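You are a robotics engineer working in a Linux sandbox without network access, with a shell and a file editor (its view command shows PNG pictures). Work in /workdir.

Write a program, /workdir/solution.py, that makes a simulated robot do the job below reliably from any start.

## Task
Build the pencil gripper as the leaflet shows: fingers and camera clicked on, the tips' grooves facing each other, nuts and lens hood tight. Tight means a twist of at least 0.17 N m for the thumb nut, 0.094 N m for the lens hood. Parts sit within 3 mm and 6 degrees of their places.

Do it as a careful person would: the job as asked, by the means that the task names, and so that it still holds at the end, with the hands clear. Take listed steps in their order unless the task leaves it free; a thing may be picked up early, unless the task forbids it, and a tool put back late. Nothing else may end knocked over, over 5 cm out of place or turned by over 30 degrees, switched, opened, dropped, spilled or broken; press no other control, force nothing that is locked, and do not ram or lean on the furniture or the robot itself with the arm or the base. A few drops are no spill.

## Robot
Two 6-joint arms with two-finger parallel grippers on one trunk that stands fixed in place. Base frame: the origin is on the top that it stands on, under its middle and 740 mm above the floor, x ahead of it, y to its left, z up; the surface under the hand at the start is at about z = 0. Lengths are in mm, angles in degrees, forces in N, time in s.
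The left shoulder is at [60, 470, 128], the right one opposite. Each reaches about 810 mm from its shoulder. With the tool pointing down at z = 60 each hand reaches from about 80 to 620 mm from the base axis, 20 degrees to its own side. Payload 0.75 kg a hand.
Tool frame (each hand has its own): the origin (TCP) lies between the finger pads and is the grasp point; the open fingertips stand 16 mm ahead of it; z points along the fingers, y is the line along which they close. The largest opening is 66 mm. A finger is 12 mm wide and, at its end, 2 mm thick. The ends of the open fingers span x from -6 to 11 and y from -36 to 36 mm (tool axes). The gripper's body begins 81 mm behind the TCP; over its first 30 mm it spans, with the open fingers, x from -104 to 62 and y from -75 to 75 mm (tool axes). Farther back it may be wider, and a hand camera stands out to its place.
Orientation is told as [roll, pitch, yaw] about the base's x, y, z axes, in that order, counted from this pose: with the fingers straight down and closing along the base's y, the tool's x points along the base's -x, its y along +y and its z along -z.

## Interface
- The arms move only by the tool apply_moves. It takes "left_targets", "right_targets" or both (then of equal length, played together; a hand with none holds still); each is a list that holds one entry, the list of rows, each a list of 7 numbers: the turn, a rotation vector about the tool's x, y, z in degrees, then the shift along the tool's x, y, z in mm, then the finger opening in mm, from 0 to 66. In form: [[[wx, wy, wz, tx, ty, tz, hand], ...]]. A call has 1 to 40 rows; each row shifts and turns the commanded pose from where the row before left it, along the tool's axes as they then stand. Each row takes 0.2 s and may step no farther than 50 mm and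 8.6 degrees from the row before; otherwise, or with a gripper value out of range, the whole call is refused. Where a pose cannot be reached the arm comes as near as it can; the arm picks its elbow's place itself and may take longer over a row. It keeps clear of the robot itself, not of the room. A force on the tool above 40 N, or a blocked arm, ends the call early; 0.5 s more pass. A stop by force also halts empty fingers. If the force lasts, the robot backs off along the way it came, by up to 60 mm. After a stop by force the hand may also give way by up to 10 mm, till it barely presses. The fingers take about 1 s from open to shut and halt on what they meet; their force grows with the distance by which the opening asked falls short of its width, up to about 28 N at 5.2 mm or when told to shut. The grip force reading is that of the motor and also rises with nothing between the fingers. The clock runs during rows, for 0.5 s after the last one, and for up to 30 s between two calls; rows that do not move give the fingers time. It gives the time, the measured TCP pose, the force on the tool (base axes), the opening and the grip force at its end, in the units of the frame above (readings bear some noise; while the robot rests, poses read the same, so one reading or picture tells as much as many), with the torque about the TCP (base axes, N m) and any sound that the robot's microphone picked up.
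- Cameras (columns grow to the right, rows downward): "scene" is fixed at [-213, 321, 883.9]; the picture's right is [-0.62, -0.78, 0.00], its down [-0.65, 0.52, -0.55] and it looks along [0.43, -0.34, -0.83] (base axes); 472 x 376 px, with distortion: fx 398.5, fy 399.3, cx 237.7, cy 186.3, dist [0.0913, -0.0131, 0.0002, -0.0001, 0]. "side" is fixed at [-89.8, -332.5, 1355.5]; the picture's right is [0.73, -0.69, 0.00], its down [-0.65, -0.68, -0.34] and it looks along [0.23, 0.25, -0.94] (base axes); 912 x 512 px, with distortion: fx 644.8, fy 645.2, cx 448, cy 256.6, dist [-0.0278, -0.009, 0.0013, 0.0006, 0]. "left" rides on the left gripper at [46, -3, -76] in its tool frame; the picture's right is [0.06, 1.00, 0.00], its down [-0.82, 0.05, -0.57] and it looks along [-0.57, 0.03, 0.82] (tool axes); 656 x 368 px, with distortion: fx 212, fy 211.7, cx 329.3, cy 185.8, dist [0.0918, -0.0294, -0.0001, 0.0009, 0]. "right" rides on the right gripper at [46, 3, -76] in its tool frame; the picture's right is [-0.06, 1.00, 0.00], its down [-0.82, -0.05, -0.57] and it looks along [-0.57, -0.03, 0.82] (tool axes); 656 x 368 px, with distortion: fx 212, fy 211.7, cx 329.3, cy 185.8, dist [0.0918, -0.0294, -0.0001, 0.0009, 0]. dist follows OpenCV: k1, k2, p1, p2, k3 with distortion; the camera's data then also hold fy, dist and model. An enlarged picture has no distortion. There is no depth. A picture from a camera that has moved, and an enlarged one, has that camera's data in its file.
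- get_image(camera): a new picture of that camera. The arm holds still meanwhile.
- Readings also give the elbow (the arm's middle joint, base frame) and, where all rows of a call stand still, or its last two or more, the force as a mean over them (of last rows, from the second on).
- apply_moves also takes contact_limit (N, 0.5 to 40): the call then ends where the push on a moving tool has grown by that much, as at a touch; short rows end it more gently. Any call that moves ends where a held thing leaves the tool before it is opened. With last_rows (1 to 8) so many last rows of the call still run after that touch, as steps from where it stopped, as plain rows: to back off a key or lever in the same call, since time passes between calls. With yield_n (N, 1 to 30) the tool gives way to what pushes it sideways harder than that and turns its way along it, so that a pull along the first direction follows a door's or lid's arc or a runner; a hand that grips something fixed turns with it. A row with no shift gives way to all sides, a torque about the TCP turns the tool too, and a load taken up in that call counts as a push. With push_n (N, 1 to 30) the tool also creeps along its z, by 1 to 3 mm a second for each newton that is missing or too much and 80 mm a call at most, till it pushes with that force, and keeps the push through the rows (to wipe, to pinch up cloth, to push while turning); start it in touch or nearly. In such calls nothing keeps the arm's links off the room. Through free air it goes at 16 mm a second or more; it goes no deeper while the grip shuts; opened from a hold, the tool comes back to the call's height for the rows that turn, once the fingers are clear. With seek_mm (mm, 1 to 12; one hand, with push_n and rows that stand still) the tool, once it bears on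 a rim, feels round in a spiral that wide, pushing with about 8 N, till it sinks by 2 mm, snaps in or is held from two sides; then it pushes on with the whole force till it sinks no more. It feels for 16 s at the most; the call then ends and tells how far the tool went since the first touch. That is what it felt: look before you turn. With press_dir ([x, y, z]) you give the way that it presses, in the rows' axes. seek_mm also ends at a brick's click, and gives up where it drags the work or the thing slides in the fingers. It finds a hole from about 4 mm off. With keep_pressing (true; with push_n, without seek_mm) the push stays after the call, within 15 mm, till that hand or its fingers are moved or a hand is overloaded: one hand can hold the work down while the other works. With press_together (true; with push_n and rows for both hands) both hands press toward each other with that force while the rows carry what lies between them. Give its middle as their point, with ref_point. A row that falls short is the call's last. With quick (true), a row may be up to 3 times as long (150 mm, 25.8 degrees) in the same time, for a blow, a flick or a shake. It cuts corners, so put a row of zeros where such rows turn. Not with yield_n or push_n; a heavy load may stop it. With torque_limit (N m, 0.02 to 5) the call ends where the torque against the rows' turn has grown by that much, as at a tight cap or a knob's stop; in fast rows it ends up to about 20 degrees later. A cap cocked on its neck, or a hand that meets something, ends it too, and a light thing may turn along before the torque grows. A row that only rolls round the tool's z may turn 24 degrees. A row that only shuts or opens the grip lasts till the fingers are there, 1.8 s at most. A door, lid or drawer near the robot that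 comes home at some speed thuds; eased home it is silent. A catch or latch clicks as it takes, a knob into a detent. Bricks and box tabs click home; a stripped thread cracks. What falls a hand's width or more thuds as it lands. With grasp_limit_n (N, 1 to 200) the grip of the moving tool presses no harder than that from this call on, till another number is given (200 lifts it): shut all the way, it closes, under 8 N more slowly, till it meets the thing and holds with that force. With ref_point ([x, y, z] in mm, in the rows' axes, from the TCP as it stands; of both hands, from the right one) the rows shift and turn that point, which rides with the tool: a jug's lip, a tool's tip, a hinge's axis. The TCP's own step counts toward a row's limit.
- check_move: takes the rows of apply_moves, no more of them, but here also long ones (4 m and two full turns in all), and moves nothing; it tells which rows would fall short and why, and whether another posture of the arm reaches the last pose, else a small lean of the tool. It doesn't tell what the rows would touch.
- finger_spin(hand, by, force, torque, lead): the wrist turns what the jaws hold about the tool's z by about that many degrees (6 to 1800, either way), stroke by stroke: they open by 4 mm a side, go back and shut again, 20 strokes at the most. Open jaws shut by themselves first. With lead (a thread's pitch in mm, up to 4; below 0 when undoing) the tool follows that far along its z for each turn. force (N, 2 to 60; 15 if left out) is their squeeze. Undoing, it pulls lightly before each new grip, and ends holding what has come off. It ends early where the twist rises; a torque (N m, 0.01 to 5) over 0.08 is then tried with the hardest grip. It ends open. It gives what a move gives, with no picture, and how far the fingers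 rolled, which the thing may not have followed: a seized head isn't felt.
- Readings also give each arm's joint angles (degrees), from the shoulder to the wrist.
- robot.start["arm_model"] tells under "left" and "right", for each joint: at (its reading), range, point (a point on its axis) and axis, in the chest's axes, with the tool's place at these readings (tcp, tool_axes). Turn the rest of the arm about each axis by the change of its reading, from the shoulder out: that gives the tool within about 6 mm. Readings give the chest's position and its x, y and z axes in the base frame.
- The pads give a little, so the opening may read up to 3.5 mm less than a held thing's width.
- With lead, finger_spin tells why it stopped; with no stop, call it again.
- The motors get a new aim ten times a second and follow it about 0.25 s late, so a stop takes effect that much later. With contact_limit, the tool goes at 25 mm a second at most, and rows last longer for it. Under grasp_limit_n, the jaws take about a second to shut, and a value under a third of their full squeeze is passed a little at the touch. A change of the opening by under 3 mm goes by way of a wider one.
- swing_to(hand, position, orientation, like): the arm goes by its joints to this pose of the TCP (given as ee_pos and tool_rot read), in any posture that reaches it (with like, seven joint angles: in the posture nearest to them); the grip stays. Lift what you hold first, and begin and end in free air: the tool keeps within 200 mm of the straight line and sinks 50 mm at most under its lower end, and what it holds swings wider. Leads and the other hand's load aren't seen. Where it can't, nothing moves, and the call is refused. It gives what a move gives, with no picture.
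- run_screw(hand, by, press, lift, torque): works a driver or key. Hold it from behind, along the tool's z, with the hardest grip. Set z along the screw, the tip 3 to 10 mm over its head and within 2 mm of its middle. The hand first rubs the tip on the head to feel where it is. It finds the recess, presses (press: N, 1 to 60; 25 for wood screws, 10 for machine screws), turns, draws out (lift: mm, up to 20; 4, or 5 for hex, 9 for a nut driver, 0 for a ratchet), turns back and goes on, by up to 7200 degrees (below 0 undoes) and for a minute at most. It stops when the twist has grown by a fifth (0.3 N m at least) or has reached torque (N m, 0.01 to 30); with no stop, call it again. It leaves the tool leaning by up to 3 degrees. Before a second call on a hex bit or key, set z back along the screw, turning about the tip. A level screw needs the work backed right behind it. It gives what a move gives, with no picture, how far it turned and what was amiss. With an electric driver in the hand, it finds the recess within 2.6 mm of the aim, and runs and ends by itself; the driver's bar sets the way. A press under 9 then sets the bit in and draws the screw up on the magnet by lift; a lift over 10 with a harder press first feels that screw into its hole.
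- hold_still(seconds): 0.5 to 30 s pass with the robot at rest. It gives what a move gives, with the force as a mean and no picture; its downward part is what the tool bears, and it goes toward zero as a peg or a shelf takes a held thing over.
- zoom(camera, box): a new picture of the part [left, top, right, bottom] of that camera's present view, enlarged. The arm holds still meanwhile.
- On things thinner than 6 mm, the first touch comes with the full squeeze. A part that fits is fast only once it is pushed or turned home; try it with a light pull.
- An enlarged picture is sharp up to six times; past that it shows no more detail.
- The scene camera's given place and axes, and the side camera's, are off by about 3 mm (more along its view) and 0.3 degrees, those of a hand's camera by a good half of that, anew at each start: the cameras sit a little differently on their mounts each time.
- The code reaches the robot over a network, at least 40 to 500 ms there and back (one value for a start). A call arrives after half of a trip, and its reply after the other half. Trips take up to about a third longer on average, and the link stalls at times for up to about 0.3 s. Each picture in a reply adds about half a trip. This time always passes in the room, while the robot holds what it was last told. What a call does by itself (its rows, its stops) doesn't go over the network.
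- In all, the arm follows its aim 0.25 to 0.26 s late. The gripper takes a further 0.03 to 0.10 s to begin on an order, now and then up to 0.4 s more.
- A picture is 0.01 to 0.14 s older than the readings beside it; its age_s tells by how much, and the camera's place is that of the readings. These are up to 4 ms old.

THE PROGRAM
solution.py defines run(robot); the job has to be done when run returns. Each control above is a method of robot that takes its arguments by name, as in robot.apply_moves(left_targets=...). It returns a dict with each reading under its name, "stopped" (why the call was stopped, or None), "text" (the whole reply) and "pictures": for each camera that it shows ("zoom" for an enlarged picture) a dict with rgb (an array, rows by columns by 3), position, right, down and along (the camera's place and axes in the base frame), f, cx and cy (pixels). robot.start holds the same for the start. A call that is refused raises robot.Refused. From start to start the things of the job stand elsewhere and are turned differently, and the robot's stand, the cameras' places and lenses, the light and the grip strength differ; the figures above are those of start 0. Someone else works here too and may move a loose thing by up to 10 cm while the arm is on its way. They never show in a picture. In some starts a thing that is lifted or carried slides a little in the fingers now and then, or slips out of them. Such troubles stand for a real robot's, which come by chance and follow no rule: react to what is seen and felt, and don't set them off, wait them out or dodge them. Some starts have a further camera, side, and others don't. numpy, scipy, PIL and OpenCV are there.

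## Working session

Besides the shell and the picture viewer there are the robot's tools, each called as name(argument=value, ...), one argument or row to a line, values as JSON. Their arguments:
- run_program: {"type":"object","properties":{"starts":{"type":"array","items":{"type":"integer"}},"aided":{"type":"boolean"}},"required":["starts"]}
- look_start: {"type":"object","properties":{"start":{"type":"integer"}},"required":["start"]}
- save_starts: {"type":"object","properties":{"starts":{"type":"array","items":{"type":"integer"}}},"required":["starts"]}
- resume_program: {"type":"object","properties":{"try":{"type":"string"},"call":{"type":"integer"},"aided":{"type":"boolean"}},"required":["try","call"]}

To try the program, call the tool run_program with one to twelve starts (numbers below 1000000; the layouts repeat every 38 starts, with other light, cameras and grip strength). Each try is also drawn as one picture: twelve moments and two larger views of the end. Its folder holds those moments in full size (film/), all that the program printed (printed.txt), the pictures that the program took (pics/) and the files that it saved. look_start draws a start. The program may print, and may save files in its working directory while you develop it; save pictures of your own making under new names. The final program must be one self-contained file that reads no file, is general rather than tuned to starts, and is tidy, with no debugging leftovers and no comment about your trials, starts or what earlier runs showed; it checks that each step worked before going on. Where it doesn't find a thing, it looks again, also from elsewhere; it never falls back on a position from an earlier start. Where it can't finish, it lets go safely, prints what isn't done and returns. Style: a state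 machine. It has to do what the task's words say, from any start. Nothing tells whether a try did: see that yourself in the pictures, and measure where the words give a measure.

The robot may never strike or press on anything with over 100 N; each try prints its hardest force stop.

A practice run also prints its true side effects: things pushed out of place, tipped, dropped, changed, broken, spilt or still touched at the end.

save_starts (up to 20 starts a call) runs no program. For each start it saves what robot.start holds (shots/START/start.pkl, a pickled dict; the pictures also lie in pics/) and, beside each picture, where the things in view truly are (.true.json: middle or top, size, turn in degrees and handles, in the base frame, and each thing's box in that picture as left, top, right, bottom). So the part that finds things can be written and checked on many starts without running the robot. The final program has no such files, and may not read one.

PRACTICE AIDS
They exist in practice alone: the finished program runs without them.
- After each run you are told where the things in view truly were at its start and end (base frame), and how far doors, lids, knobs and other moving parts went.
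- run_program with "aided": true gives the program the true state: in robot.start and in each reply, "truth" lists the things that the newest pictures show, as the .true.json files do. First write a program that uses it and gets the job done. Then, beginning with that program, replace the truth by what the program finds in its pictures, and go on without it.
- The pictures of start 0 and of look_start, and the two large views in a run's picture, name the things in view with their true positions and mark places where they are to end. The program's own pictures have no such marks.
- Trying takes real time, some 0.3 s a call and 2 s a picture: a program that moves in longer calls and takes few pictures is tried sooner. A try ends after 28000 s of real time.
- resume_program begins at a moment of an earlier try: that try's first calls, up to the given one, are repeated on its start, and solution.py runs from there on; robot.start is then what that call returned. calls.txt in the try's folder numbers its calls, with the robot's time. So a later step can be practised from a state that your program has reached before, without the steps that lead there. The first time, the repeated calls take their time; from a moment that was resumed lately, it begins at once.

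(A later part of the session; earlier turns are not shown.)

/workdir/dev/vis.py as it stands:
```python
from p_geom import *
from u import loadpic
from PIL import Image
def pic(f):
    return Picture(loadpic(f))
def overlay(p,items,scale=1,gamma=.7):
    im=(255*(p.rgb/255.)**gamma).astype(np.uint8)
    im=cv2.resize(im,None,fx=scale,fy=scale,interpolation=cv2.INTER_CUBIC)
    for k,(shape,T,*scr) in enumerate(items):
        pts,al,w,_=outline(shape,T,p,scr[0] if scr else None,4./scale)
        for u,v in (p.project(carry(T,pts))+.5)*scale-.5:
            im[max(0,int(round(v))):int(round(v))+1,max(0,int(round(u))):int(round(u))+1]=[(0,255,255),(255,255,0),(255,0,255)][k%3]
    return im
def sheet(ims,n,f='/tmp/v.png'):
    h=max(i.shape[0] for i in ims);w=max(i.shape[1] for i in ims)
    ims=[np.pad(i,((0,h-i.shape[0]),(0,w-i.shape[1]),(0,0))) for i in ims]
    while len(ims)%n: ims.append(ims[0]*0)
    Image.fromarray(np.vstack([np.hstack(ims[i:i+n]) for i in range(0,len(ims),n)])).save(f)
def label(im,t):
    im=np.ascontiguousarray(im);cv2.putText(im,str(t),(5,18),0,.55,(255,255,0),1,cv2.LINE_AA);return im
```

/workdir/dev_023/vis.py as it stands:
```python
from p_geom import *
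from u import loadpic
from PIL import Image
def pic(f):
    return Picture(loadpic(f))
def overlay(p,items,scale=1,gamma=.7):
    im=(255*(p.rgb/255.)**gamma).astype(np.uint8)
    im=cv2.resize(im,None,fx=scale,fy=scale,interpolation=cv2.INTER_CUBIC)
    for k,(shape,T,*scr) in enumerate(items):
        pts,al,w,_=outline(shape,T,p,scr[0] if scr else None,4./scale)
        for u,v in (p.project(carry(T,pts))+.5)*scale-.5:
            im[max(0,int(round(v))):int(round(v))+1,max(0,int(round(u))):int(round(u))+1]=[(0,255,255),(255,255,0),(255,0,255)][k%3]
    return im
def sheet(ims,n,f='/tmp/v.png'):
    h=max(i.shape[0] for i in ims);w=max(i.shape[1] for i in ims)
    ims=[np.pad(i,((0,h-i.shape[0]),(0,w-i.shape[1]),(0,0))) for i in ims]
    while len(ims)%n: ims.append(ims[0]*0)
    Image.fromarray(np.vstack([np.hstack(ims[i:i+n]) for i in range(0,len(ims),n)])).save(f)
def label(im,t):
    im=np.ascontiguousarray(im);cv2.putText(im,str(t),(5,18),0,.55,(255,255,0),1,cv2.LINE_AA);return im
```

```bash
cd /workdir/dev; cat p_arm.py x_debug.py x_drop.py ld.py tr.py
```

```text
from p_frames import *

# ---------------------------------------------------------------- arms

ELBOW, FOREARM, HAND = np.array([59.55, 0, 300]), 300.0, 199.85
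UPPER, CRANK = norm(ELBOW), np.arctan2(ELBOW[0], ELBOW[2])
JOINT_RANGE = np.array([[-170, -100, 12, -170, 14, -171], [170, 68, 172, 170, 123, 171]])
JOINT_LAG = np.array([[-0.15, -2.2, -0.7, -0.3, -0.35, -0.25], [0.15, -0.2, 0.15, 0.3, 0.3, 0.25]])
LAG_RANGE = np.array([0.15, 0.9, 0.6, 0.25, 0.3, 0.25])
JOINT_SCATTER = np.array([0.08, 0.17, 0.25, 0.15, 0.15, 0.15])
WIDEST = 66.0


def linkage(sign, joints):
    """The tool's pose from the shoulder, and the twist of each joint."""
    q = np.asarray(joints) * DEG
    waist = rot((0, 0, sign * q[0]))
    elbow, forearm = waist @ rot((0, q[1], 0)) @ ELBOW, waist @ rot((0, q[1] + q[2], 0))
    wrist, rolled = elbow + FOREARM * forearm[:, 2], forearm @ rot((0, 0, sign * q[3]))
    tool = rolled @ rot((0, q[4], 0)) @ rot((0, 0, sign * q[5]))
    axes = np.array([(0, 0, sign), waist[:, 1], waist[:, 1], sign * forearm[:, 2], rolled[:, 1], sign * tool[:, 2]])
    points = np.array([np.zeros(3), np.zeros(3), elbow, wrist, wrist, wrist])
    return pose(wrist + HAND * tool[:, 2], tool), np.c_[np.cross(points, axes), axes].T


def solve_joints(sign, T):
    """The joints that bring the tool from the shoulder to a pose, or to each of many; NaN beyond the arm's length."""
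    wrist = T[..., :3, 3] - HAND * T[..., :3, 2]
    span, bearing = norm(wrist), np.arctan2(wrist[..., 1], wrist[..., 0])
    span = np.where((span > 20) & (span < UPPER + FOREARM), span, np.nan)
    lift = np.arctan2(norm(wrist[..., :2]), wrist[..., 2]) - np.arccos((UPPER ** 2 + span ** 2 - FOREARM ** 2) / (2 * UPPER * span))
    bend = np.arccos((span ** 2 - UPPER ** 2 - FOREARM ** 2) / (2 * UPPER * FOREARM))
    (cb, cp), (sb, sp) = np.cos([bearing, lift + bend]), np.sin([bearing, lift + bend])
    forearm = np.array([(cb * cp, sb * cp, -sp), (-sb, cb, 0 * cb), (cb * sp, sb * sp, cp)])
    M = np.einsum('ij...,...jk->ik...', forearm, T[..., :3, :3])
    return np.stack([sign * bearing, lift - CRANK, bend + CRANK, sign * np.arctan2(M[1, 2], M[0, 2]),
                     np.arccos(np.clip(M[2, 2], -1, 1)), sign * np.arctan2(M[2, 1], -M[2, 0])], -1) / DEG


class Links(Frame):
    """The tool from the shoulder. Its errors are the offsets of the joints' readings."""

    def __init__(self, estimate, parent, sign):
        self.sign, self.read, self.offsets = sign, np.zeros(6), np.zeros(6)
        super().__init__(estimate, parent, np.eye(4), np.diag(np.array([1.2, 1.0, 1.0, 2.0, 2.0, 4.0]) * DEG) ** 2)

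    def own_motion(self):
        return adjoint(self.parent.pose()) @ self.twists

    def correct(self, twist):
        self.offsets = self.offsets + twist / DEG
        self.local, self.twists = linkage(self.sign, self.read + self.offsets)


class Arm:
    """Moves one arm to true poses, making up for the errors of its readings and the friction of its joints."""

    def __init__(self, link, estimate, side):
        self.link, self.estimate, self.side = link, estimate, side
        self.sign = 1 if side == 'right' else -1
        self.shoulder = at(60, -470 * self.sign, 128.2)
        self.stand = Frame(estimate, None, self.shoulder, spread(2.5, 0.35))
        self.links = Links(estimate, self.stand, self.sign)
        self.tool = Frame(estimate, self.links, np.eye(4), spread(0.25, 0.07))
        self.lag, self.opening = JOINT_LAG.copy(), WIDEST
        self.update(link.robot.start)
        self.command = self.read_pose(self.joints + self.lag.mean(0))
        mount = inv(self.read_pose(self.joints)) @ Picture(link.robot.start['pictures'][side]).read
        self.mount, self.camera = mount, Frame(estimate, self.tool, mount, spread([1.3, 1.3, 2.5], 0.15))
        self.last_look, self.unsure = self.tool.pose(), True

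    def read_pose(self, joints):
        return self.shoulder @ linkage(self.sign, joints)[0]

    def update(self, reply):
        """Takes the readings; the pose read sharpens the rounded joint angles."""
        q = np.delete(reply[self.side + '_joint angles'], 2)
        turn = Rotation.from_euler('xyz', reply[self.side + '_tool_rot'], degrees=True).as_matrix()
        T, twists = linkage(self.sign, q)
        scale = 1 / np.r_[[0.1] * 3, [0.05 * DEG] * 3]
        J = scale[:, None] * (adjoint(inv(T)) @ twists) * DEG
        miss = scale * twist_between(self.shoulder @ T, pose(reply[self.side + '_ee_pos'], turn) @ DOWN)
        self.joints = self.links.read = q + np.linalg.solve(J.T @ J + np.eye(6) / 0.035 ** 2, J.T @ miss)
        self.links.correct(np.zeros(6))
        self.width = reply[self.side + '_gripper_width']
        self.force = np.array(reply.get(self.side + '_mean force', reply[self.side + '_contact_force']))
        self.twist = reply[self.side + '_wrist_torque'][2]

    def age(self):
        """What a look taught about the play of the arm holds only near the pose of that look."""
        moved = twist_between(self.last_look, self.tool.pose())
        kept = np.exp(-norm(moved[:3]) / 150 - norm(moved[3:]) / (60 * DEG))
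        slot, cov = self.tool.slot, self.estimate.cov
        self.tool.local = twisted(np.eye(4), kept * twist_between(np.eye(4), self.tool.local))
        cov[slot] *= kept
        cov[:, slot] *= kept
        self.tool.loosen((1 - kept ** 2) * spread(0.25, 0.07))
        self.links.loosen(np.eye(6) * (0.01 * DEG) ** 2)
        self.last_look = self.tool.pose()

    def pose(self):
        return self.tool.pose()

    def solve(self, T):
        return wrap(solve_joints(self.sign, inv(self.stand.local) @ T @ inv(self.tool.local)) - self.links.offsets)

    def joints_for(self, T):
        q = self.solve(T)
        return q if (q > JOINT_RANGE[0]).all() and (q < JOINT_RANGE[1]).all() else None

    def pose_at(self, joints):
        return self.stand.local @ linkage(self.sign, joints + self.links.offsets)[0] @ self.tool.local

    def play(self, commands, opening=None, rest=1, **limits):
        """Commands these joint angles row by row."""
        self.opening = self.opening if opening is None else float(np.clip(opening, 0, WIDEST))
        rows = []
        for q in commands:
            goal = self.read_pose(q)
            whole = twist_between(self.command, goal)
            for left in range(int(max(norm(whole[:3]) / 48, norm(whole[3:]) / (8.3 * DEG))) + 1, 0, -1):
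                step = twist_between(self.command, goal) / left
                self.command = twisted(self.command, step)
                rows.append([*map(float, step[3:] / DEG), *map(float, step[:3]), self.opening])
        return self.send(rows, rest, **limits)

    def roll(self, to, pace, **limits):
        """Turns the last joint to this angle, by so many degrees a row; the others keep their command."""
        angle = float(to - self.joints[5]) * self.sign
        count = int(abs(angle) / pace) + 1
        self.command = self.command @ at(yaw=angle)
        return self.send([[0.0, 0.0, angle / count, 0.0, 0.0, 0.0, self.opening]] * count, 1, **limits)

    def send(self, rows, rest, **limits):
        rows = rows + [[0.0] * 6 + [self.opening]] * rest
        for first in range(0, len(rows), 40):
            reply = self.link.call('apply_moves', **{self.side + '_targets': [rows[first:first + 40]]}, **limits)
            if reply['stopped']:
                self.command, self.unsure = self.read_pose(self.joints), True
                return False
        return True

    def follow(self, path, opening=None, rest=1, free=True, **limits):
        """Leads the joints along the path, each commanded ahead by its lag in the way that it turns.
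        In free air it learns the lag of the joints that turn to the end."""
        before, lead, commands = self.joints, self.lag.mean(0), []
        closing = path[-1] - ([before] + path)[max(0, len(path) - 3)]
        for q in path:
            turning = abs(q - before) > 0.04
            lead = np.where(turning, np.where(q > before, self.lag[1], self.lag[0]), lead)
            before = np.where(turning, q, before)
            commands.append(q + lead)
        done = self.play(commands, opening, rest, **limits)
        if done and free and rest:
            self.learn_lag(path[-1], closing * (abs(closing) > 0.3))
        return done

    def learn_lag(self, goal, ways):
        self.lag[(ways > 0).astype(int), range(6)] += 0.35 * np.clip(goal - self.joints, -0.6, 0.6) * (ways != 0)
        self.lag = np.clip(self.lag, JOINT_LAG - LAG_RANGE, JOINT_LAG + LAG_RANGE)

    def paced(self, leg, pace):
        """Rows along a leg of joint angles, eased at both ends."""
        leg = np.array(leg)
        shifts = norm(np.diff([self.pose_at(q)[:3, 3] for q in leg], axis=0))
        along = np.r_[0, np.cumsum(np.maximum(shifts / pace, abs(np.diff(leg, axis=0)).max(1) / 6) + 1e-9)]
        t = np.linspace(0, 1, int(1.3 * along[-1]) + 2)[1:]
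        t = (t - 0.6 * np.sin(2 * np.pi * t) / (2 * np.pi)) * along[-1]
        return list(np.array([np.interp(t, along, column) for column in leg.T]).T)

    def glide(self, legs, pace, **how):
        return self.follow([q for leg in legs for q in self.paced(leg, pace)], **how)

    def move(self, goal, pace, **how):
        """A short, straight move."""
        here = self.pose()
        whole = twist_between(here, goal)
        leg = [self.joints_for(twisted(here, t * whole)) for t in np.linspace(0, 1, int(norm(whole[:3]) / 8) + 2)[1:]]
        if any(q is None for q in leg):
            raise Trouble('a pose is out of reach')
        return self.glide([[self.joints] + leg], pace, **how)

    def nudge(self, steps, free=True):
        """Turns some joints by these small steps while the others rest."""
        goal = self.joints + steps
        lead = np.where(steps == 0, self.lag.mean(0), np.where(steps > 0, self.lag[1], self.lag[0]))
        done = self.play([goal + lead], rest=2)
        if done and free:
            self.learn_lag(goal, steps)
        return done

    def dip(self, depth):
        """Lowers the tool by the shoulder alone, which keeps it best in line."""
        return self.nudge(np.eye(6)[1] * depth / -self.slopes(self.pose()[:3, 3])[2, 1], free=False)

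    def miss(self, goal, point):
        """How far the tool is from the goal at a point of the goal, in the base axes."""
        now = self.pose()
        held = carry(inv(goal), point)
        return np.r_[point - carry(now, held), Rotation.from_matrix(goal[:3, :3] @ now[:3, :3].T).as_rotvec() / DEG]

    def slopes(self, point):
        """How the point and the tool move for a degree of each joint."""
        J = adjoint(pose(-point)) @ self.links.own_motion()
        return np.r_[J[:3] * DEG, J[3:]]

    def offset(self, goal, point, tolerance, above):
        """How far, in tolerances, the tool is from where a dip of above mm would bring it to the goal,
        and how a degree of each joint changes that."""
        miss, J = self.miss(goal, point), self.slopes(carry(self.pose() @ inv(goal), point))
        after_dip = np.eye(6) - np.outer(J[:, 1] / J[2, 1] * (1, 1, 0, 1, 1, 1), np.eye(6)[2])
        return (after_dip @ miss + (0, 0, above, 0, 0, 0)) / tolerance, after_dip @ J / tolerance[:, None]

    def settle(self, goal, point, tolerance, above=0.0, tries=10, free=True):
        """Nudges as few joints as will do till the tool is within the tolerance (x, y, z, and degrees about them)."""
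        for attempt in range(tries):
            miss, J = self.offset(goal, point, np.array(tolerance), above)
            if max(norm(miss[:2]), abs(miss[2:]).max()) < 1 + 0.6 * attempt / tries:
                return attempt
            options = []
            for choice in range(1, 64):
                used = (choice >> np.arange(6)) % 2
                A = J * used
                steps = np.linalg.solve(A.T @ A + 0.05 * np.eye(6), A.T @ miss) * used
                left = miss - A @ steps
                options.append((norm(left[:2]) ** 2 + 0.6 * (left[2:] ** 4).sum() + 0.15 * ((A * JOINT_SCATTER) ** 2).sum(), steps))
            if not self.nudge(min(options, key=lambda option: option[0])[1], free):
                raise Trouble('a move was stopped')
        return tries

    def grip(self, opening, **limits):
        """Opens or shuts the fingers while the joints rest."""
        self.play([self.joints + self.lag.mean(0)], rest=0)
        return self.play([], opening, rest=3, **limits)

    def reaches(self, T):
        """Whether the robot itself lets the tool go from here to T."""
        step = twist_between(self.command, self.read_pose(self.joints_for(T)))
        reply = self.link.call('check_move', **{self.side + '_targets': [[[*map(float, step[3:] / DEG), *map(float, step[:3]), self.opening]]]})
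        return self.side + ' hand would fall short' not in reply

    def resync(self):
        """After a stop or a spin the commanded pose is unknown; a swing in free air sets it anew."""
        T = self.read_pose(self.joints + self.lag.mean(0))
        angles = Rotation.from_matrix((T @ DOWN)[:3, :3]).as_euler('xyz', degrees=True)
        try:
            self.link.call('swing_to', hand=self.side, position=T[:3, 3].tolist(), orientation=angles.tolist(),
                           like=np.insert(self.joints, 2, 0).tolist())
            self.command, self.unsure = T, False
        except self.link.robot.Refused:
            pass


class Trouble(Exception):
    """A step that went wrong."""


class Link:
    """Passes calls to the robot and its readings to the arms."""

    def __init__(self, robot):
        self.robot, self.arms, self.clicks = robot, [], 0

    def call(self, name, **arguments):
        reply = getattr(self.robot, name)(**arguments)
        for arm in self.arms:
            if arm.side + '_joint angles' in reply:
                arm.update(reply)
        self.clicks += 'snap' in reply['text'] or 'click' in reply['text']
        return reply
from p_job import *
# dev only: trace to trace.txt, overlays to ov_*.jpg, states to state_*.pkl / pic_*.gz
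import os,time,pickle,gzip
np.set_printoptions(precision=2,suppress=True,linewidth=200)
_T=open('trace.txt','w');_N=[0,0,0.];_T0=time.process_time()
def say(*a): print(f'[{_N[0]}]',*a,file=_T,flush=True)
def tw(t): return np.r_[t[:3],t[3:]/DEG].round(2)
_call=Link.call
def call(self,name,**k):
    r=_call(self,name,**k);_N[0]+=1
    if name in('apply_moves','finger_spin','hold_still','swing_to'):
        s=k.get('hand') or ('left' if 'left_targets' in k else 'right');a=[x for x in self.arms if x.side==s][0]
        more=[l for l in r['text'].split('\n') if not l.startswith(('left','right','chest','t:','stops so far','chest'))]
        qc=solve_joints(a.sign,inv(a.shoulder)@a.command)
        say('    ',name[:5],s[0],len(k.get(s+'_targets',[[]])[0]),a.pose()[:3,3].round(1),'lag',wrap(qc-a.joints).round(2),'F',a.force.round(1),'' if not any(t.parent is a.tool for t in _C[0].things) else 'h %.1f'%[t for t in _C[0].things if t.parent is a.tool][0].pose()[2,3],'Mz',r[s+'_wrist_torque'][2],'w',a.width,'g',r[s+'_grasp_force'],{x:v for x,v in k.items() if not x.endswith('targets') and name!='swing_to'} or '',*more)
    return r
Link.call=call
def dots(im,p,shape,X,screen,sp,c):
    for u,v in p.project(carry(X,outline(shape,X,p,screen,sp)[0])).round().astype(int):
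        if 0<=v<im.shape[0] and 0<=u<im.shape[1]: im[v,u]=c
def bright(p): return (255*(p.rgb/255.)**.7).astype(np.uint8)
def save(im,name): _N[1]+=1;cv2.imwrite(f'ov_{_N[0]:04d}_{_N[1]:03d}_{name.split()[-1]}.jpg',im[...,::-1],[1,92])
def draw(picture,shape,T,screen,name,T0=None):
    im=bright(picture)
    if T0 is not None: dots(im,picture,shape,T0,screen,7,(255,0,255))
    dots(im,picture,shape,T,screen,3,(0,255,255));save(im,name)
_refit=Eye.refit
def refit(self,picture,thing,*a):
    T0=thing.pose();c0=self.cell.estimate.cov[thing.slot,thing.slot].copy();f=_refit(self,picture,thing,*a)
    if abs(c0-self.cell.estimate.cov[thing.slot,thing.slot]).max()>0: say('  LOOSE fit',thing.kind.name,tw(twist_between(T0,self.place(picture)@f.T)))
    return f
Eye.refit=refit
def logged(name):
    fn=getattr(Eye,name)
    def g(self,picture,thing,*a,fit=None):
        T0=inv(self.place(picture))@thing.pose();a=list(a)
        if a and isinstance(a[-1],Fit): fit=a.pop()
        f=fit or self.fit(picture,thing);sc=self.screen(picture,[thing]);r=fn(self,picture,thing,*a,fit=f)
        if picture.size[0]!=STRIP[0]:
            say('  fit',self.name,thing.kind.name,'q %.2f n %d f %.0f'%(f.quality,f.length,picture.f),'moved',tw(twist_between(T0,f.T)),'score %.2f'%r if name=='recognise' else '')
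            if name=='see' and (thing.kind is not BASE or f.quality<.6): draw(picture,thing.shape(),f.T,sc,thing.kind.name,T0)
        return r
    setattr(Eye,name,g)
logged('see');logged('recognise')
_enter=Sighting.enter
def enter(self,eye,picture,thing=None):
    r=_enter(self,eye,picture,thing)
    if picture.size[0]!=STRIP[0] or _J[0].base:
        say('  SIGHTED',self.kind.name,'lay',None if self.lay is None else [l is self.lay for l in self.kind.lays].index(True),r.middle().round(),'up',r.pose()[2,:3],'score %.2f q %.2f'%(self.score,self.fit.quality))
        if picture.size[0]!=STRIP[0]: draw(picture,r.shape(),self.fit.T,None,'new'+self.kind.name.split()[-1])
    return r
Sighting.enter=enter
_confirm=confirm
def confirm(eye,part):
    r=_confirm(eye,part)
    if not r: p=_P[0];draw(p,part.shape(),inv(eye.place(p))@part.pose(),None,'gone'+part.kind.name.split()[-1])
    return r
_pg=propped_guesses
def propped_guesses(eye,p,kind,terrain):
    t=time.process_time();r=_pg(eye,p,kind,terrain);im=bright(p)
    for g in r: dots(im,p,kind.shape,g.fit.T,None,2,(255,255,0))
    say('  guesses %.0fs'%(time.process_time()-t),[(carry(g.T,kind.centre).round().tolist(),round(float(g.score),2)) for g in r])
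    if r: save(im,'guess')
    return r
_scan=scan
def scan(eye,p,*a,**k):
    _scan(eye,p,*a,**k);im=bright(p)
    for t in eye.cell.lying(): dots(im,p,t.shape(),inv(eye.place(p))@t.pose(),None,2,(0,255,255))
    save(im,'pan')
def groundmap(c):
    G=c.ground;im=np.dstack([np.minimum(G.height*3,255),G.bare*90,G.seen*90]).astype(np.uint8);im=cv2.resize(im,None,fx=2,fy=2,interpolation=0)
    for t in c.things: cv2.polylines(im,[((cv2.convexHull(t.corners()[:,:2].astype(np.float32))[:,0]-G.CORNER)/2)[:,::-1].astype(np.int32)],True,(255,255,255))
    cv2.imwrite(f'ground_{_N[0]:04d}.png',im[::-1,::-1][70:480,140:-140,::-1])
def calib(a): say('  calib',a.side,a.links.offsets.round(2),tw(twist_between(a.shoulder,a.stand.local)),tw(twist_between(a.mount,a.camera.local)),tw(twist_between(np.eye(4),a.tool.local)))
_C=[None];_J=[None];_P=[None];_S=[''];_ci=Cell.__init__;_ji=Job.__init__
def ci(self,robot): _C[0]=self;_ci(self,robot)
def ji(self,robot): _J[0]=self;_ji(self,robot)
Cell.__init__=ci;Job.__init__=ji
def traced(name):
    f=getattr(Job,name)
    def g(self,*a):
        e=self.errand;_S[0]=name;st=self.step if self.remaining() else None
        say('==',name,STEPS.index(st) if st else 19,'cpu %.0f'%time.process_time(),*a)
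        if name in('approach','grasp') or name=='carry' and e.take.opening is None: say('   plan',e.arm.side,e.part.kind.name,e.part.pose()[:3,3].round(),'tilt %.0f'%lean_of(e.part.pose()),'cost %.1f'%e.cost,'lean %.0f'%lean_of(e.hold.tool),'w %.1f'%e.hold.width,'open',e.take.opening,e.put.opening,'yaw %.0f'%yaw_of(e.grasp_pose()@DOWN),'RELAY %s'%e.spot[:3,3].round() if e.spot is not None else '')
        if name in('insert','press','release','start_thread','centre') and e.part.held: say('   part vs seat',tw(twist_between(self.place(),e.part.pose())),'in hand',tw(twist_between(inv(e.hold.tool),e.part.local)))
        r=f(self,*a)
        if name=='verify' and st in self.mounted: say('   MOUNTED',e.part.kind.name,tw(twist_between(st.seat,e.part.local)),'base',self.base.pose()[:3,3],'%.2f'%yaw_of(self.base.pose()));calib(e.arm)
        if name in('survey','search'): say('   things',[(t.kind.name.split()[-1],*map(int,t.pose()[:2,3]),round(float(t.score),2)) for t in self.cell.lying() if name=='survey' or t.kind is st.kind]);groundmap(self.cell)
        return r
    setattr(Job,name,g)
for n in 'survey search calibrate choose approach grasp review carry rethink set_down lay_aside align insert wiggle press centre start_thread run_down tighten release verify inspect finish recover back_off return_to_thread let_go report'.split(): traced(n)

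KN={k.name:k for k in globals().copy().values() if isinstance(k,Kind)}
class P(pickle.Pickler):
    def persistent_id(s,o):
        if isinstance(o,Kind) and KN.get(o.name) is o: return o.name
        if isinstance(o,Step): return 'step %d'%STEPS.index(o)
        if o is _C[0].link.robot: return 'robot'
        if isinstance(o,type) and globals().get(o.__name__) is o: return 'class '+o.__name__
    def reducer_override(s,o):
        if isinstance(o,Picture): return object.__new__,(Picture,),{k:v for k,v in o.__dict__.items() if k in('f','centre','size','read','turn')}
        if isinstance(o,Eye): return object.__new__,(Eye,),dict(o.__dict__,data={'dist':o.data['dist']})
        if isinstance(o,Thing): return object.__new__,(Thing,),dict(o.__dict__,relief=None)
        if type(o).__name__ in globals() and globals()[type(o).__name__] is type(o): return object.__new__,(type(o),),o.__dict__
        return NotImplemented
def load(f,robot):
    class U(pickle.Unpickler):
        def persistent_load(s,i): return robot if i=='robot' else globals()[i[6:]] if i.startswith('class ') else STEPS[int(i[5:])] if i.startswith('step ') else KN[i]
    return U(gzip.open(f,'rb')).load()
def dump(o,f):
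    try:
        with gzip.open(f,'wb',1) as g: P(g).dump(o)
    except Exception as x: say('no state',x)
_choose=Job.choose
def choose(self):
    dump(self,f'state_{_N[0]}.gz');return _choose(self)
Job.choose=choose
def kept(name):
    fn=getattr(Eye,name)
    def g(self,*a,**k):
        p=_P[0]=fn(self,*a,**k);dump((_J[0],self,p,cv2.imencode('.jpg',p.rgb,[1,98,cv2.IMWRITE_JPEG_SAMPLING_FACTOR,0x111111])[1],_S[0]),f'pic_{_N[0]}.gz');return p
    setattr(Eye,name,g)
kept('aim');kept('panorama')
def resume(robot,f):
    j=_J[0]=load(f,robot);_C[0]=j.cell;_N[0]=int(f.split('_')[-1][:-3]);j.survey=j.choose;j.run()
from x_debug import *
# dev only: lets the part go at a random moment of some carries, to practise recovery
_rng=[None];_send=Arm.send;_travel=Job.travel;_armed=[None];_done={}
def travel(self,arm,T,*a,**k):
    if _rng[0] is None: _rng[0]=np.random.default_rng(int(abs(arm.joints).sum()*1000))
    if _S[0]=='carry' and self.step not in _done:
        _done[self.step]=1
        if _rng[0].random()<DROP_RATE: _armed[0]=_rng[0].uniform(.15,.9) if _rng[0].random()<.45 else _rng[0].uniform(.8,1.05)
    try: return _travel(self,arm,T,*a,**k)
    finally: _armed[0]=None
def send(self,rows,rest,**k):
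    if _armed[0] is None or len(rows)<4: return _send(self,rows,rest,**k)
    n=int(_armed[0]*len(rows));_armed[0]=None;w=self.width+10;rows=rows+[[0.]*6+[0.]]*3
    rows=rows[:n]+[r[:6]+[min(w,66.)] for r in rows[n:n+4]];say('   INJECTED drop at row',n)
    o,self.opening=self.opening,min(w,66.);_send(self,rows,0);self.opening=o
    self.command,self.unsure=self.read_pose(self.joints),True
    return False
Job.travel=travel;Arm.send=send;DROP_RATE=.4
# exec(open('ld.py').read()) with a dev build; j=state(run,call); j,eye,p=shot(run,call)
import os,sys,glob
os.environ['OMP_NUM_THREADS']=os.environ['OPENBLAS_NUM_THREADS']='1'
os.makedirs('/tmp/ld',exist_ok=True);os.chdir('/tmp/ld')
exec(compile(open('/workdir/solution.py').read(),'/workdir/solution.py','exec'))
def rundir(run): return glob.glob(f'/workdir/runs/{run}')[0]
def state(run,n):
    j=_J[0]=load(f'{rundir(run)}/state_{n}.gz',None);_C[0]=j.cell;return j
def shot(run,n):
    j,eye,q,jpg,st=load(f'{rundir(run)}/pic_{n}.gz',None);_C[0]=j.cell;_J[0]=j;R=q.read
    p=Picture(dict(rgb=cv2.imdecode(jpg,1),f=q.f,cx=q.centre[0]+.5,cy=q.centre[1]+.5,position=R[:3,3],right=R[:3,0],down=R[:3,1],along=R[:3,2]));p.turn=q.turn
    return j,eye,p
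def show(*ims,cols=2):
    h=max(i.shape[0] for i in ims);w=max(i.shape[1] for i in ims);ims=[np.pad(i,((0,h-i.shape[0]),(0,w-i.shape[1]),(0,0))) for i in ims];cols=min(cols,len(ims))
    while len(ims)%cols: ims.append(ims[0]*0)
    cv2.imwrite('/tmp/v.png',np.vstack([np.hstack(ims[i:i+cols]) for i in range(0,len(ims),cols)])[...,::-1])
# tr.py RUN [from] [to] [-v] : compact view of a trace
import sys,glob,re
v='-v' in sys.argv;a=[x for x in sys.argv[1:] if x!='-v']
d=glob.glob(f'/workdir/runs/{a[0]}')[0];lo=int(a[1]) if len(a)>1 else 0;hi=int(a[2]) if len(a)>2 else 1e9
st=''
for l in open(d+'/trace.txt'):
    m=re.match(r'\[(\d+)\]\s*(.*)',l)
    if not m: continue
    n,t=int(m[1]),re.sub(r' +',' ',m[2]).replace('[ ','[').replace(' ]',']')
    if t.startswith('=='): st=t.split()[1]
    if not lo<=n<=hi: continue
    if t.startswith(('apply','swing','finge','hold_')):
        extra=re.search(r' g [-\d.]+ (.*)',t);extra=extra[1].strip() if extra else ''
        if not v:
            if st not in('insert','wiggle','press','tighten','screw') and not extra: continue
            t=re.sub(r'lag \[.*?\] ','',t);t=re.sub(r' Mz [-\d.]+','',t) if st not in('tighten','screw') else t;t=t.replace('apply ','')
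    elif not v and (t.startswith('calib') or t.startswith('fit') and float(re.search(r' q ([\d.]+)',t)[1])>.6 or t.startswith('==') and st not in('insert','wiggle','recover','align','set_down')): continue
    print(n,t[:420])
```

```bash
cd /workdir/dev; python tr.py 024_start15 | cut -c1-200 | head -150
```

```text
48 things [('base', 320, 96, 0.79), ('guide', 235, 458, 0.87), ('cover', 345, 421, 0.89), ('jaw', 319, -28, 0.87), ('board', 356, 233, 0.8), ('post', 335, -78, 0.85), ('motor', 342, 311, 0.6), ('jaw',
57 plan left driver board [357. 234. 5.] tilt 0 cost 0.5 lean 0 w 36.0 open 50 44 yaw -113 
60 plan left driver board [357. 234. 5.] tilt 0 cost 0.0 lean 0 w 36.0 open 50 44 yaw -113 
69 == align 0 cpu 43
86 fit left driver board q 0.60 n 1902 f 840 moved [-0.34 0.08 0.74 0.33 0. 0.02] 
87 == insert 0 cpu 44
87 part vs seat [0.16 -0.2 6.53 -0.5 0.76 0.18] in hand [0.72 0.08 0.4 0.39 -1.35 -0.08]
88 l 6 [320.3 66.1 55.1] F [6.2 -9.6 3.3] h 27.6 w 35.0 g 22.3 
88 part vs seat [0.16 -0.23 -0.39 -0.12 0.16 -0.03] in hand [0.72 0.08 0.4 0.39 -1.35 -0.08]
89 l 5 [320.6 66. 54.9] F [3.6 -5.1 15.4] h 27.4 w 35.0 g 22.3 
89 part vs seat [0.46 0.21 -0.64 0.21 -0.36 -0.02] in hand [0.72 0.08 0.4 0.39 -1.35 -0.08]
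94 MOUNTED driver board [0.05 0.15 -0.09 0.38 -0.01 0.14] base [320.52 97.3 0.] -90.32
94 plan left motor [343. 312. -0.] tilt 0 cost 0.5 lean 0 w 29.8 open 43.8 37.8 yaw -56 
97 plan left motor [344. 312. -0.] tilt 0 cost 0.0 lean 0 w 29.8 open 43.8 37.8 yaw -56 
104 INJECTED drop at row 14
105 == recover 1 cpu 46 a move was stopped
115 MOUNTED motor [1.3 -1.68 -0.48 1.37 0.81 0.02] base [320.84 97.23 0.] -90.36
115 plan left light ring [149. 76. -0.] tilt 0 cost 0.5 lean 0 w 56.0 open 66.0 64 yaw -113 
117 == recover 2 cpu 47 the light ring is not where it was
124 SIGHTED light ring lay 0 [81. 68. 4.] up [0. 0. 1.] score 0.79 q 0.79
124 things [('ring', 80, 68, 0.79)]
124 plan left light ring [81. 68. 0.] tilt 0 cost 3.3 lean 24 w 56.0 open 66 64 yaw -84 
128 plan left light ring [81. 68. 0.] tilt 0 cost 2.8 lean 24 w 56.0 open 66 64 yaw -84 
138 == align 2 cpu 51
141 == insert 2 cpu 52
141 part vs seat [0.08 0.62 63.21 -0.62 0.6 -0.08] in hand [0.08 0.01 0.01 -0.06 -0.17 0.15]
142 l 6 [320.6 99.3 102.8] F [2. -1.8 3.4] h 82.8 w 54.9 g 22.2 
143 l 6 [320.9 99.2 99.7] F [0.4 1.9 15.6] h 79.7 w 54.9 g 22.0 
144 l 6 [320.8 99.3 99.6] F [-2. 6.2 17.9] h 79.7 w 54.9 g 22.2 
144 == wiggle 2 cpu 52 2.0
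145 l 20 [320.5 100. 95.4] F [5.9 -7.8 -1.1] h 75.4 w 54.9 g 22.2 
146 l 6 [321.4 99.5 86.5] F [0.8 -1.2 3.9] h 66.5 w 54.9 g 22.2 
147 l 6 [321.3 99.4 77.3] F [1.1 -0.8 3.9] h 57.4 w 54.9 g 21.9 
148 l 6 [321. 99.3 68.8] F [0.8 -1. 3.9] h 48.9 w 54.9 g 21.9 
149 l 6 [321.3 99.6 60.2] F [1. -1.4 3.6] h 40.2 w 54.9 g 22.2 
150 l 6 [321.3 99.5 51.9] F [1.1 -1. 3.6] h 31.9 w 54.9 g 21.7 
151 l 6 [321.3 99.4 47.8] F [0.1 2.2 12.6] h 27.8 w 54.9 g 22.2 
151 part vs seat [0.21 0.62 -0.15 0.2 -0.08 0.17] in hand [0.08 0.01 0.01 -0.06 -0.17 0.15]
152 l 5 [321.3 99.4 47.6] F [-0.1 3.2 16.6] h 27.6 w 54.9 g 22.5 
152 part vs seat [0.3 0.63 -0.39 0.24 -0.46 0.24] in hand [0.08 0.01 0.01 -0.06 -0.17 0.15]
157 MOUNTED light ring [-0.09 0.22 0.1 -0.04 0.74 0.08] base [320.77 97.22 0.] -90.34
157 plan left motor shell [62. 227. 0.] tilt 0 cost 0.5 lean 0 w 56.0 open 66.0 64 yaw -137 
160 plan left motor shell [62. 227. 0.] tilt 0 cost 0.0 lean 0 w 56.0 open 66.0 64 yaw -137 
167 INJECTED drop at row 5
168 == recover 3 cpu 54 a move was stopped
178 guesses 3s []
182 guesses 5s [([362.0, 92.0, 40.0], 0.49), ([350.0, 109.0, 88.0], 0.45), ([324.0, 143.0, 37.0], 0.35)]
184 SIGHTED motor shell lay None [359. 96. 49.] up [-0.11 -0.99 0.06] score 0.54 q 0.78
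184 things [('shell', 347, 95, 0.54)]
184 == recover 3 cpu 72 no way was found to take the motor shell to its seat
188 guesses 3s [([363.0, 112.0, 34.0], 0.51), ([351.0, 106.0, 78.0], 0.41)]
190 SIGHTED motor shell lay None [368. 101. 47.] up [-0.02 -0.99 0.16] score 0.48 q 0.70
190 things [('shell', 356, 100, 0.48)]
190 == recover 3 cpu 82 no way was found to take the motor shell to its seat
194 guesses 3s [([327.0, 162.0, 12.0], 0.57), ([356.0, 107.0, 62.0], 0.5), ([348.0, 111.0, 91.0], 0.42)]
198 SIGHTED motor shell lay None [356. 100. 61.] up [-0.03 1. -0.04] score 0.49 q 0.87
198 things [('shell', 367, 100, 0.49)]
198 == recover 3 cpu 93 no way was found to take the motor shell to its seat
202 guesses 4s [([361.0, 142.0, 50.0], 0.56), ([359.0, 107.0, 78.0], 0.51), ([328.0, 152.0, 82.0], 0.32)]
204 SIGHTED motor shell lay None [367. 111. 57.] up [-0.06 -0.99 0.1] score 0.49 q 0.71
204 things [('shell', 354, 111, 0.49)]
204 == recover 3 cpu 103 no way was found to take the motor shell to its seat
```

```bash
cd /workdir/dev; python tr.py 024_start15 100 116 -v | cut -c1-220; ls ../runs/024_start15 | head -100 | tr '\n' ' '; cat ov.py
```

```text
100 apply l 3 [345.6 309. 30.3] lag [0.07 -0.06 -0.37 0.12 -0.28 0.17] F [-2.6 1.4 1.9] Mz -0.04 w 44.1 g 0.1 
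101 apply l 1 [345.4 309.1 30.3] lag [0.08 -0.98 -0.37 -0.1 -0.11 0.19] F [-1.8 0.8 -2.8] Mz 0.02 w 44.1 g 0.0 
102 apply l 3 [345.3 308.9 30.6] lag [0.09 -0.97 -0.33 -0.2 -0.19 0.28] F [-1.5 0.7 -0.4] Mz 0.01 w 29.4 g 21.6 
103 apply l 5 [345.8 308.6 53.1] lag [0.05 -2.09 -0.54 -0.01 -0.29 0.2] F [-1.2 -0.4 -6.4] h 22.6 Mz -0.02 w 29.4 g 22.4 
103 == review 1 cpu 45
104 fit left motor q 0.69 n 1242 f 398 moved [0. -0.01 0.86 0.15 -0.36 0.2] 
104 == carry 1 cpu 45
104 INJECTED drop at row 14
105 apply l 18 [321.9 95.3 82.9] lag [0.3 -0.19 0.26 -0.16 -0.44 0.26] F [1.8 -2. 3.9] h 52.7 Mz 0.0 w 39.5 g 0.0 
105 == recover 1 cpu 46 a move was stopped
105 == back_off 1 cpu 46
106 apply l 1 [321.1 95. 82.3] lag [-0.02 -1.03 -0.41 -0.1 -0.03 0.19] F [-1.8 4.2 -1.3] h 52.1 Mz -0.03 w 0.0 g 15.7 
107 apply l 3 [321.1 94.8 82.5] lag [-0.02 -1.02 -0.38 -0.1 -0.02 0.18] F [-1.7 3.5 -1.5] h 52.3 Mz -0.06 w 0.0 g 15.4 
108 apply l 1 [320.5 94.3 82.6] lag [-0.03 -1.02 -0.3 -0.06 -0.11 0.01] F [-1.7 3.4 -0.8] Mz 0.04 w 0.0 g 15.7 
109 apply l 3 [321.2 92.8 82.6] lag [-0.05 -1.01 -0.31 -0.09 0.36 0.01] F [2.4 -2.7 1.1] Mz -0.03 w 35.0 g 0.1 
110 apply l 9 [320.1 91.8 124.6] lag [-0.21 -2.16 -1.08 0.18 0.48 -0.37] F [0.1 0.6 -5.] Mz -0.01 w 35.0 g 0.0 
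110 == verify 1 cpu 46
111 swing l 0 [320.2 91.7 124.9] lag [-0.21 -2.13 -1.05 0.18 0.47 -0.37] F [1.7 -1.3 0.9] Mz -0.04 w 35.0 g 0.1 
112 apply l 4 [320.3 91.6 124.9] lag [0.1 -1.03 -0.31 -0.11 -0.3 0.19] F [-0.9 1.6 -0.7] Mz 0.01 w 66.1 g 0.2 
113 fit left base q 0.81 n 3864 f 608 moved [-0.16 0.06 -0.1 -0.11 0.01 0.05] 
113 fit left motor q 0.66 n 1022 f 608 moved [-2.56 1.14 -3.88 0.51 -3.01 -0.11] 
114 apply l 23 [350.4 96.2 163.9] lag [-0.06 -0.71 -0.22 0.18 -0.29 0.19] F [-7.5 9. -3.7] Mz -0.03 w 66.1 g 0.1 
115 fit left base q 0.84 n 4302 f 756 moved [-0.04 -0.07 0.02 0.03 0.07 0.] 
115 fit left motor q 0.78 n 723 f 756 moved [1.44 -1.83 -0.5 1.32 0.72 0.03] 
115 MOUNTED motor [1.3 -1.68 -0.48 1.37 0.81 0.02] base [320.84 97.23 0.] -90.36
115 calib left [-0.02 -0.26 -0.14 1.2 -0.72 0.01] [0.28 0.75 0.9 -0.02 0.36 0.] [0.66 0.26 -2. -0.09 -0.05 -0.03] [-0.08 0.01 -0.02 0.01 -0. 0.]
115 == choose 2 cpu 46
115 == approach 2 cpu 46
115 plan left light ring [149. 76. -0.] tilt 0 cost 0.5 lean 0 w 56.0 open 66.0 64 yaw -113 
116 apply l 29 [149.3 71.5 65.1] lag [0.01 -0.43 0.77 0.07 -0.62 -0.15] F [0.6 -2.2 3.6] Mz 0.03 w 66.1 g 0.0 
calls.txt film film.png ground_0048.png ground_0124.png ground_0184.png ground_0190.png ground_0198.png ground_0204.png ov_0011_001_pan.jpg ov_0015_002_pan.jpg ov_0019_003_pan.jpg ov_0023_004_pan.jpg ov_0027_005_pan.jpg ov_0032_006_pan.jpg ov_0036_007_pan.jpg ov_0040_008_pan.jpg ov_0044_009_pan.jpg ov_0048_010_pan.jpg ov_0059_011_board.jpg ov_0067_012_board.jpg ov_0069_013_board.jpg ov_0077_014_board.jpg ov_0086_015_board.jpg ov_0094_016_board.jpg ov_0096_017_motor.jpg ov_0104_018_motor.jpg ov_0113_019_motor.jpg ov_0115_020_motor.jpg ov_0117_021_gonering.jpg ov_0124_022_pan.jpg ov_0127_023_ring.jpg ov_0135_024_ring.jpg ov_0138_025_ring.jpg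 ov_0140_026_ring.jpg ov_0157_027_ring.jpg ov_0159_028_shell.jpg ov_0167_029_shell.jpg ov_0178_030_pan.jpg ov_0182_031_pan.jpg ov_0182_032_guess.jpg ov_0184_033_newshell.jpg ov_0188_034_pan.jpg ov_0188_035_guess.jpg ov_0190_036_newshell.jpg ov_0194_037_pan.jpg ov_0194_038_guess.jpg ov_0198_039_newshell.jpg ov_0202_040_pan.jpg ov_0202_041_guess.jpg ov_0204_042_newshell.jpg pic_104.gz pic_11.gz pic_113.gz pic_115.gz pic_117.gz pic_124.gz pic_127.gz pic_135.gz pic_138.gz pic_140.gz pic_15.gz pic_157.gz pic_159.gz pic_167.gz pic_178.gz pic_182.gz pic_184.gz pic_188.gz pic_19.gz pic_190.gz pic_194.gz pic_196.gz pic_198.gz pic_202.gz pic_204.gz pic_23.gz pic_27.gz pic_32.gz pic_36.gz pic_40.gz pic_44.gz pic_48.gz pic_50.gz pic_52.gz pic_55.gz pic_57.gz pic_59.gz pic_67.gz pic_69.gz pic_77.gz pic_86.gz pic_94.gz pic_96.gz pics printed.txt solution.py state_115.gz state_120.gz state_124.gz # ov.py RUN COLS SCALE pattern... : montage of overlay jpgs (patterns match file names)
from vis import *
import glob,sys
d=glob.glob(f'../runs/{sys.argv[1]}')[0];F=[]
for p in sys.argv[4:]: F+=sorted(glob.glob(f'{d}/ov_*{p}*'))
sc=float(sys.argv[3])
sheet([label(cv2.resize(np.array(Image.open(f)),None,fx=sc,fy=sc,interpolation=cv2.INTER_AREA),f.split('/ov_')[-1][:-4]) for f in F],int(sys.argv[2]))
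print(len(F))
```

```bash
cd /workdir/dev; python ov.py 024_start15 2 1 0113_ 0115_ 0117_ 0184_ 0190_ 0198_
```

```text
6
```

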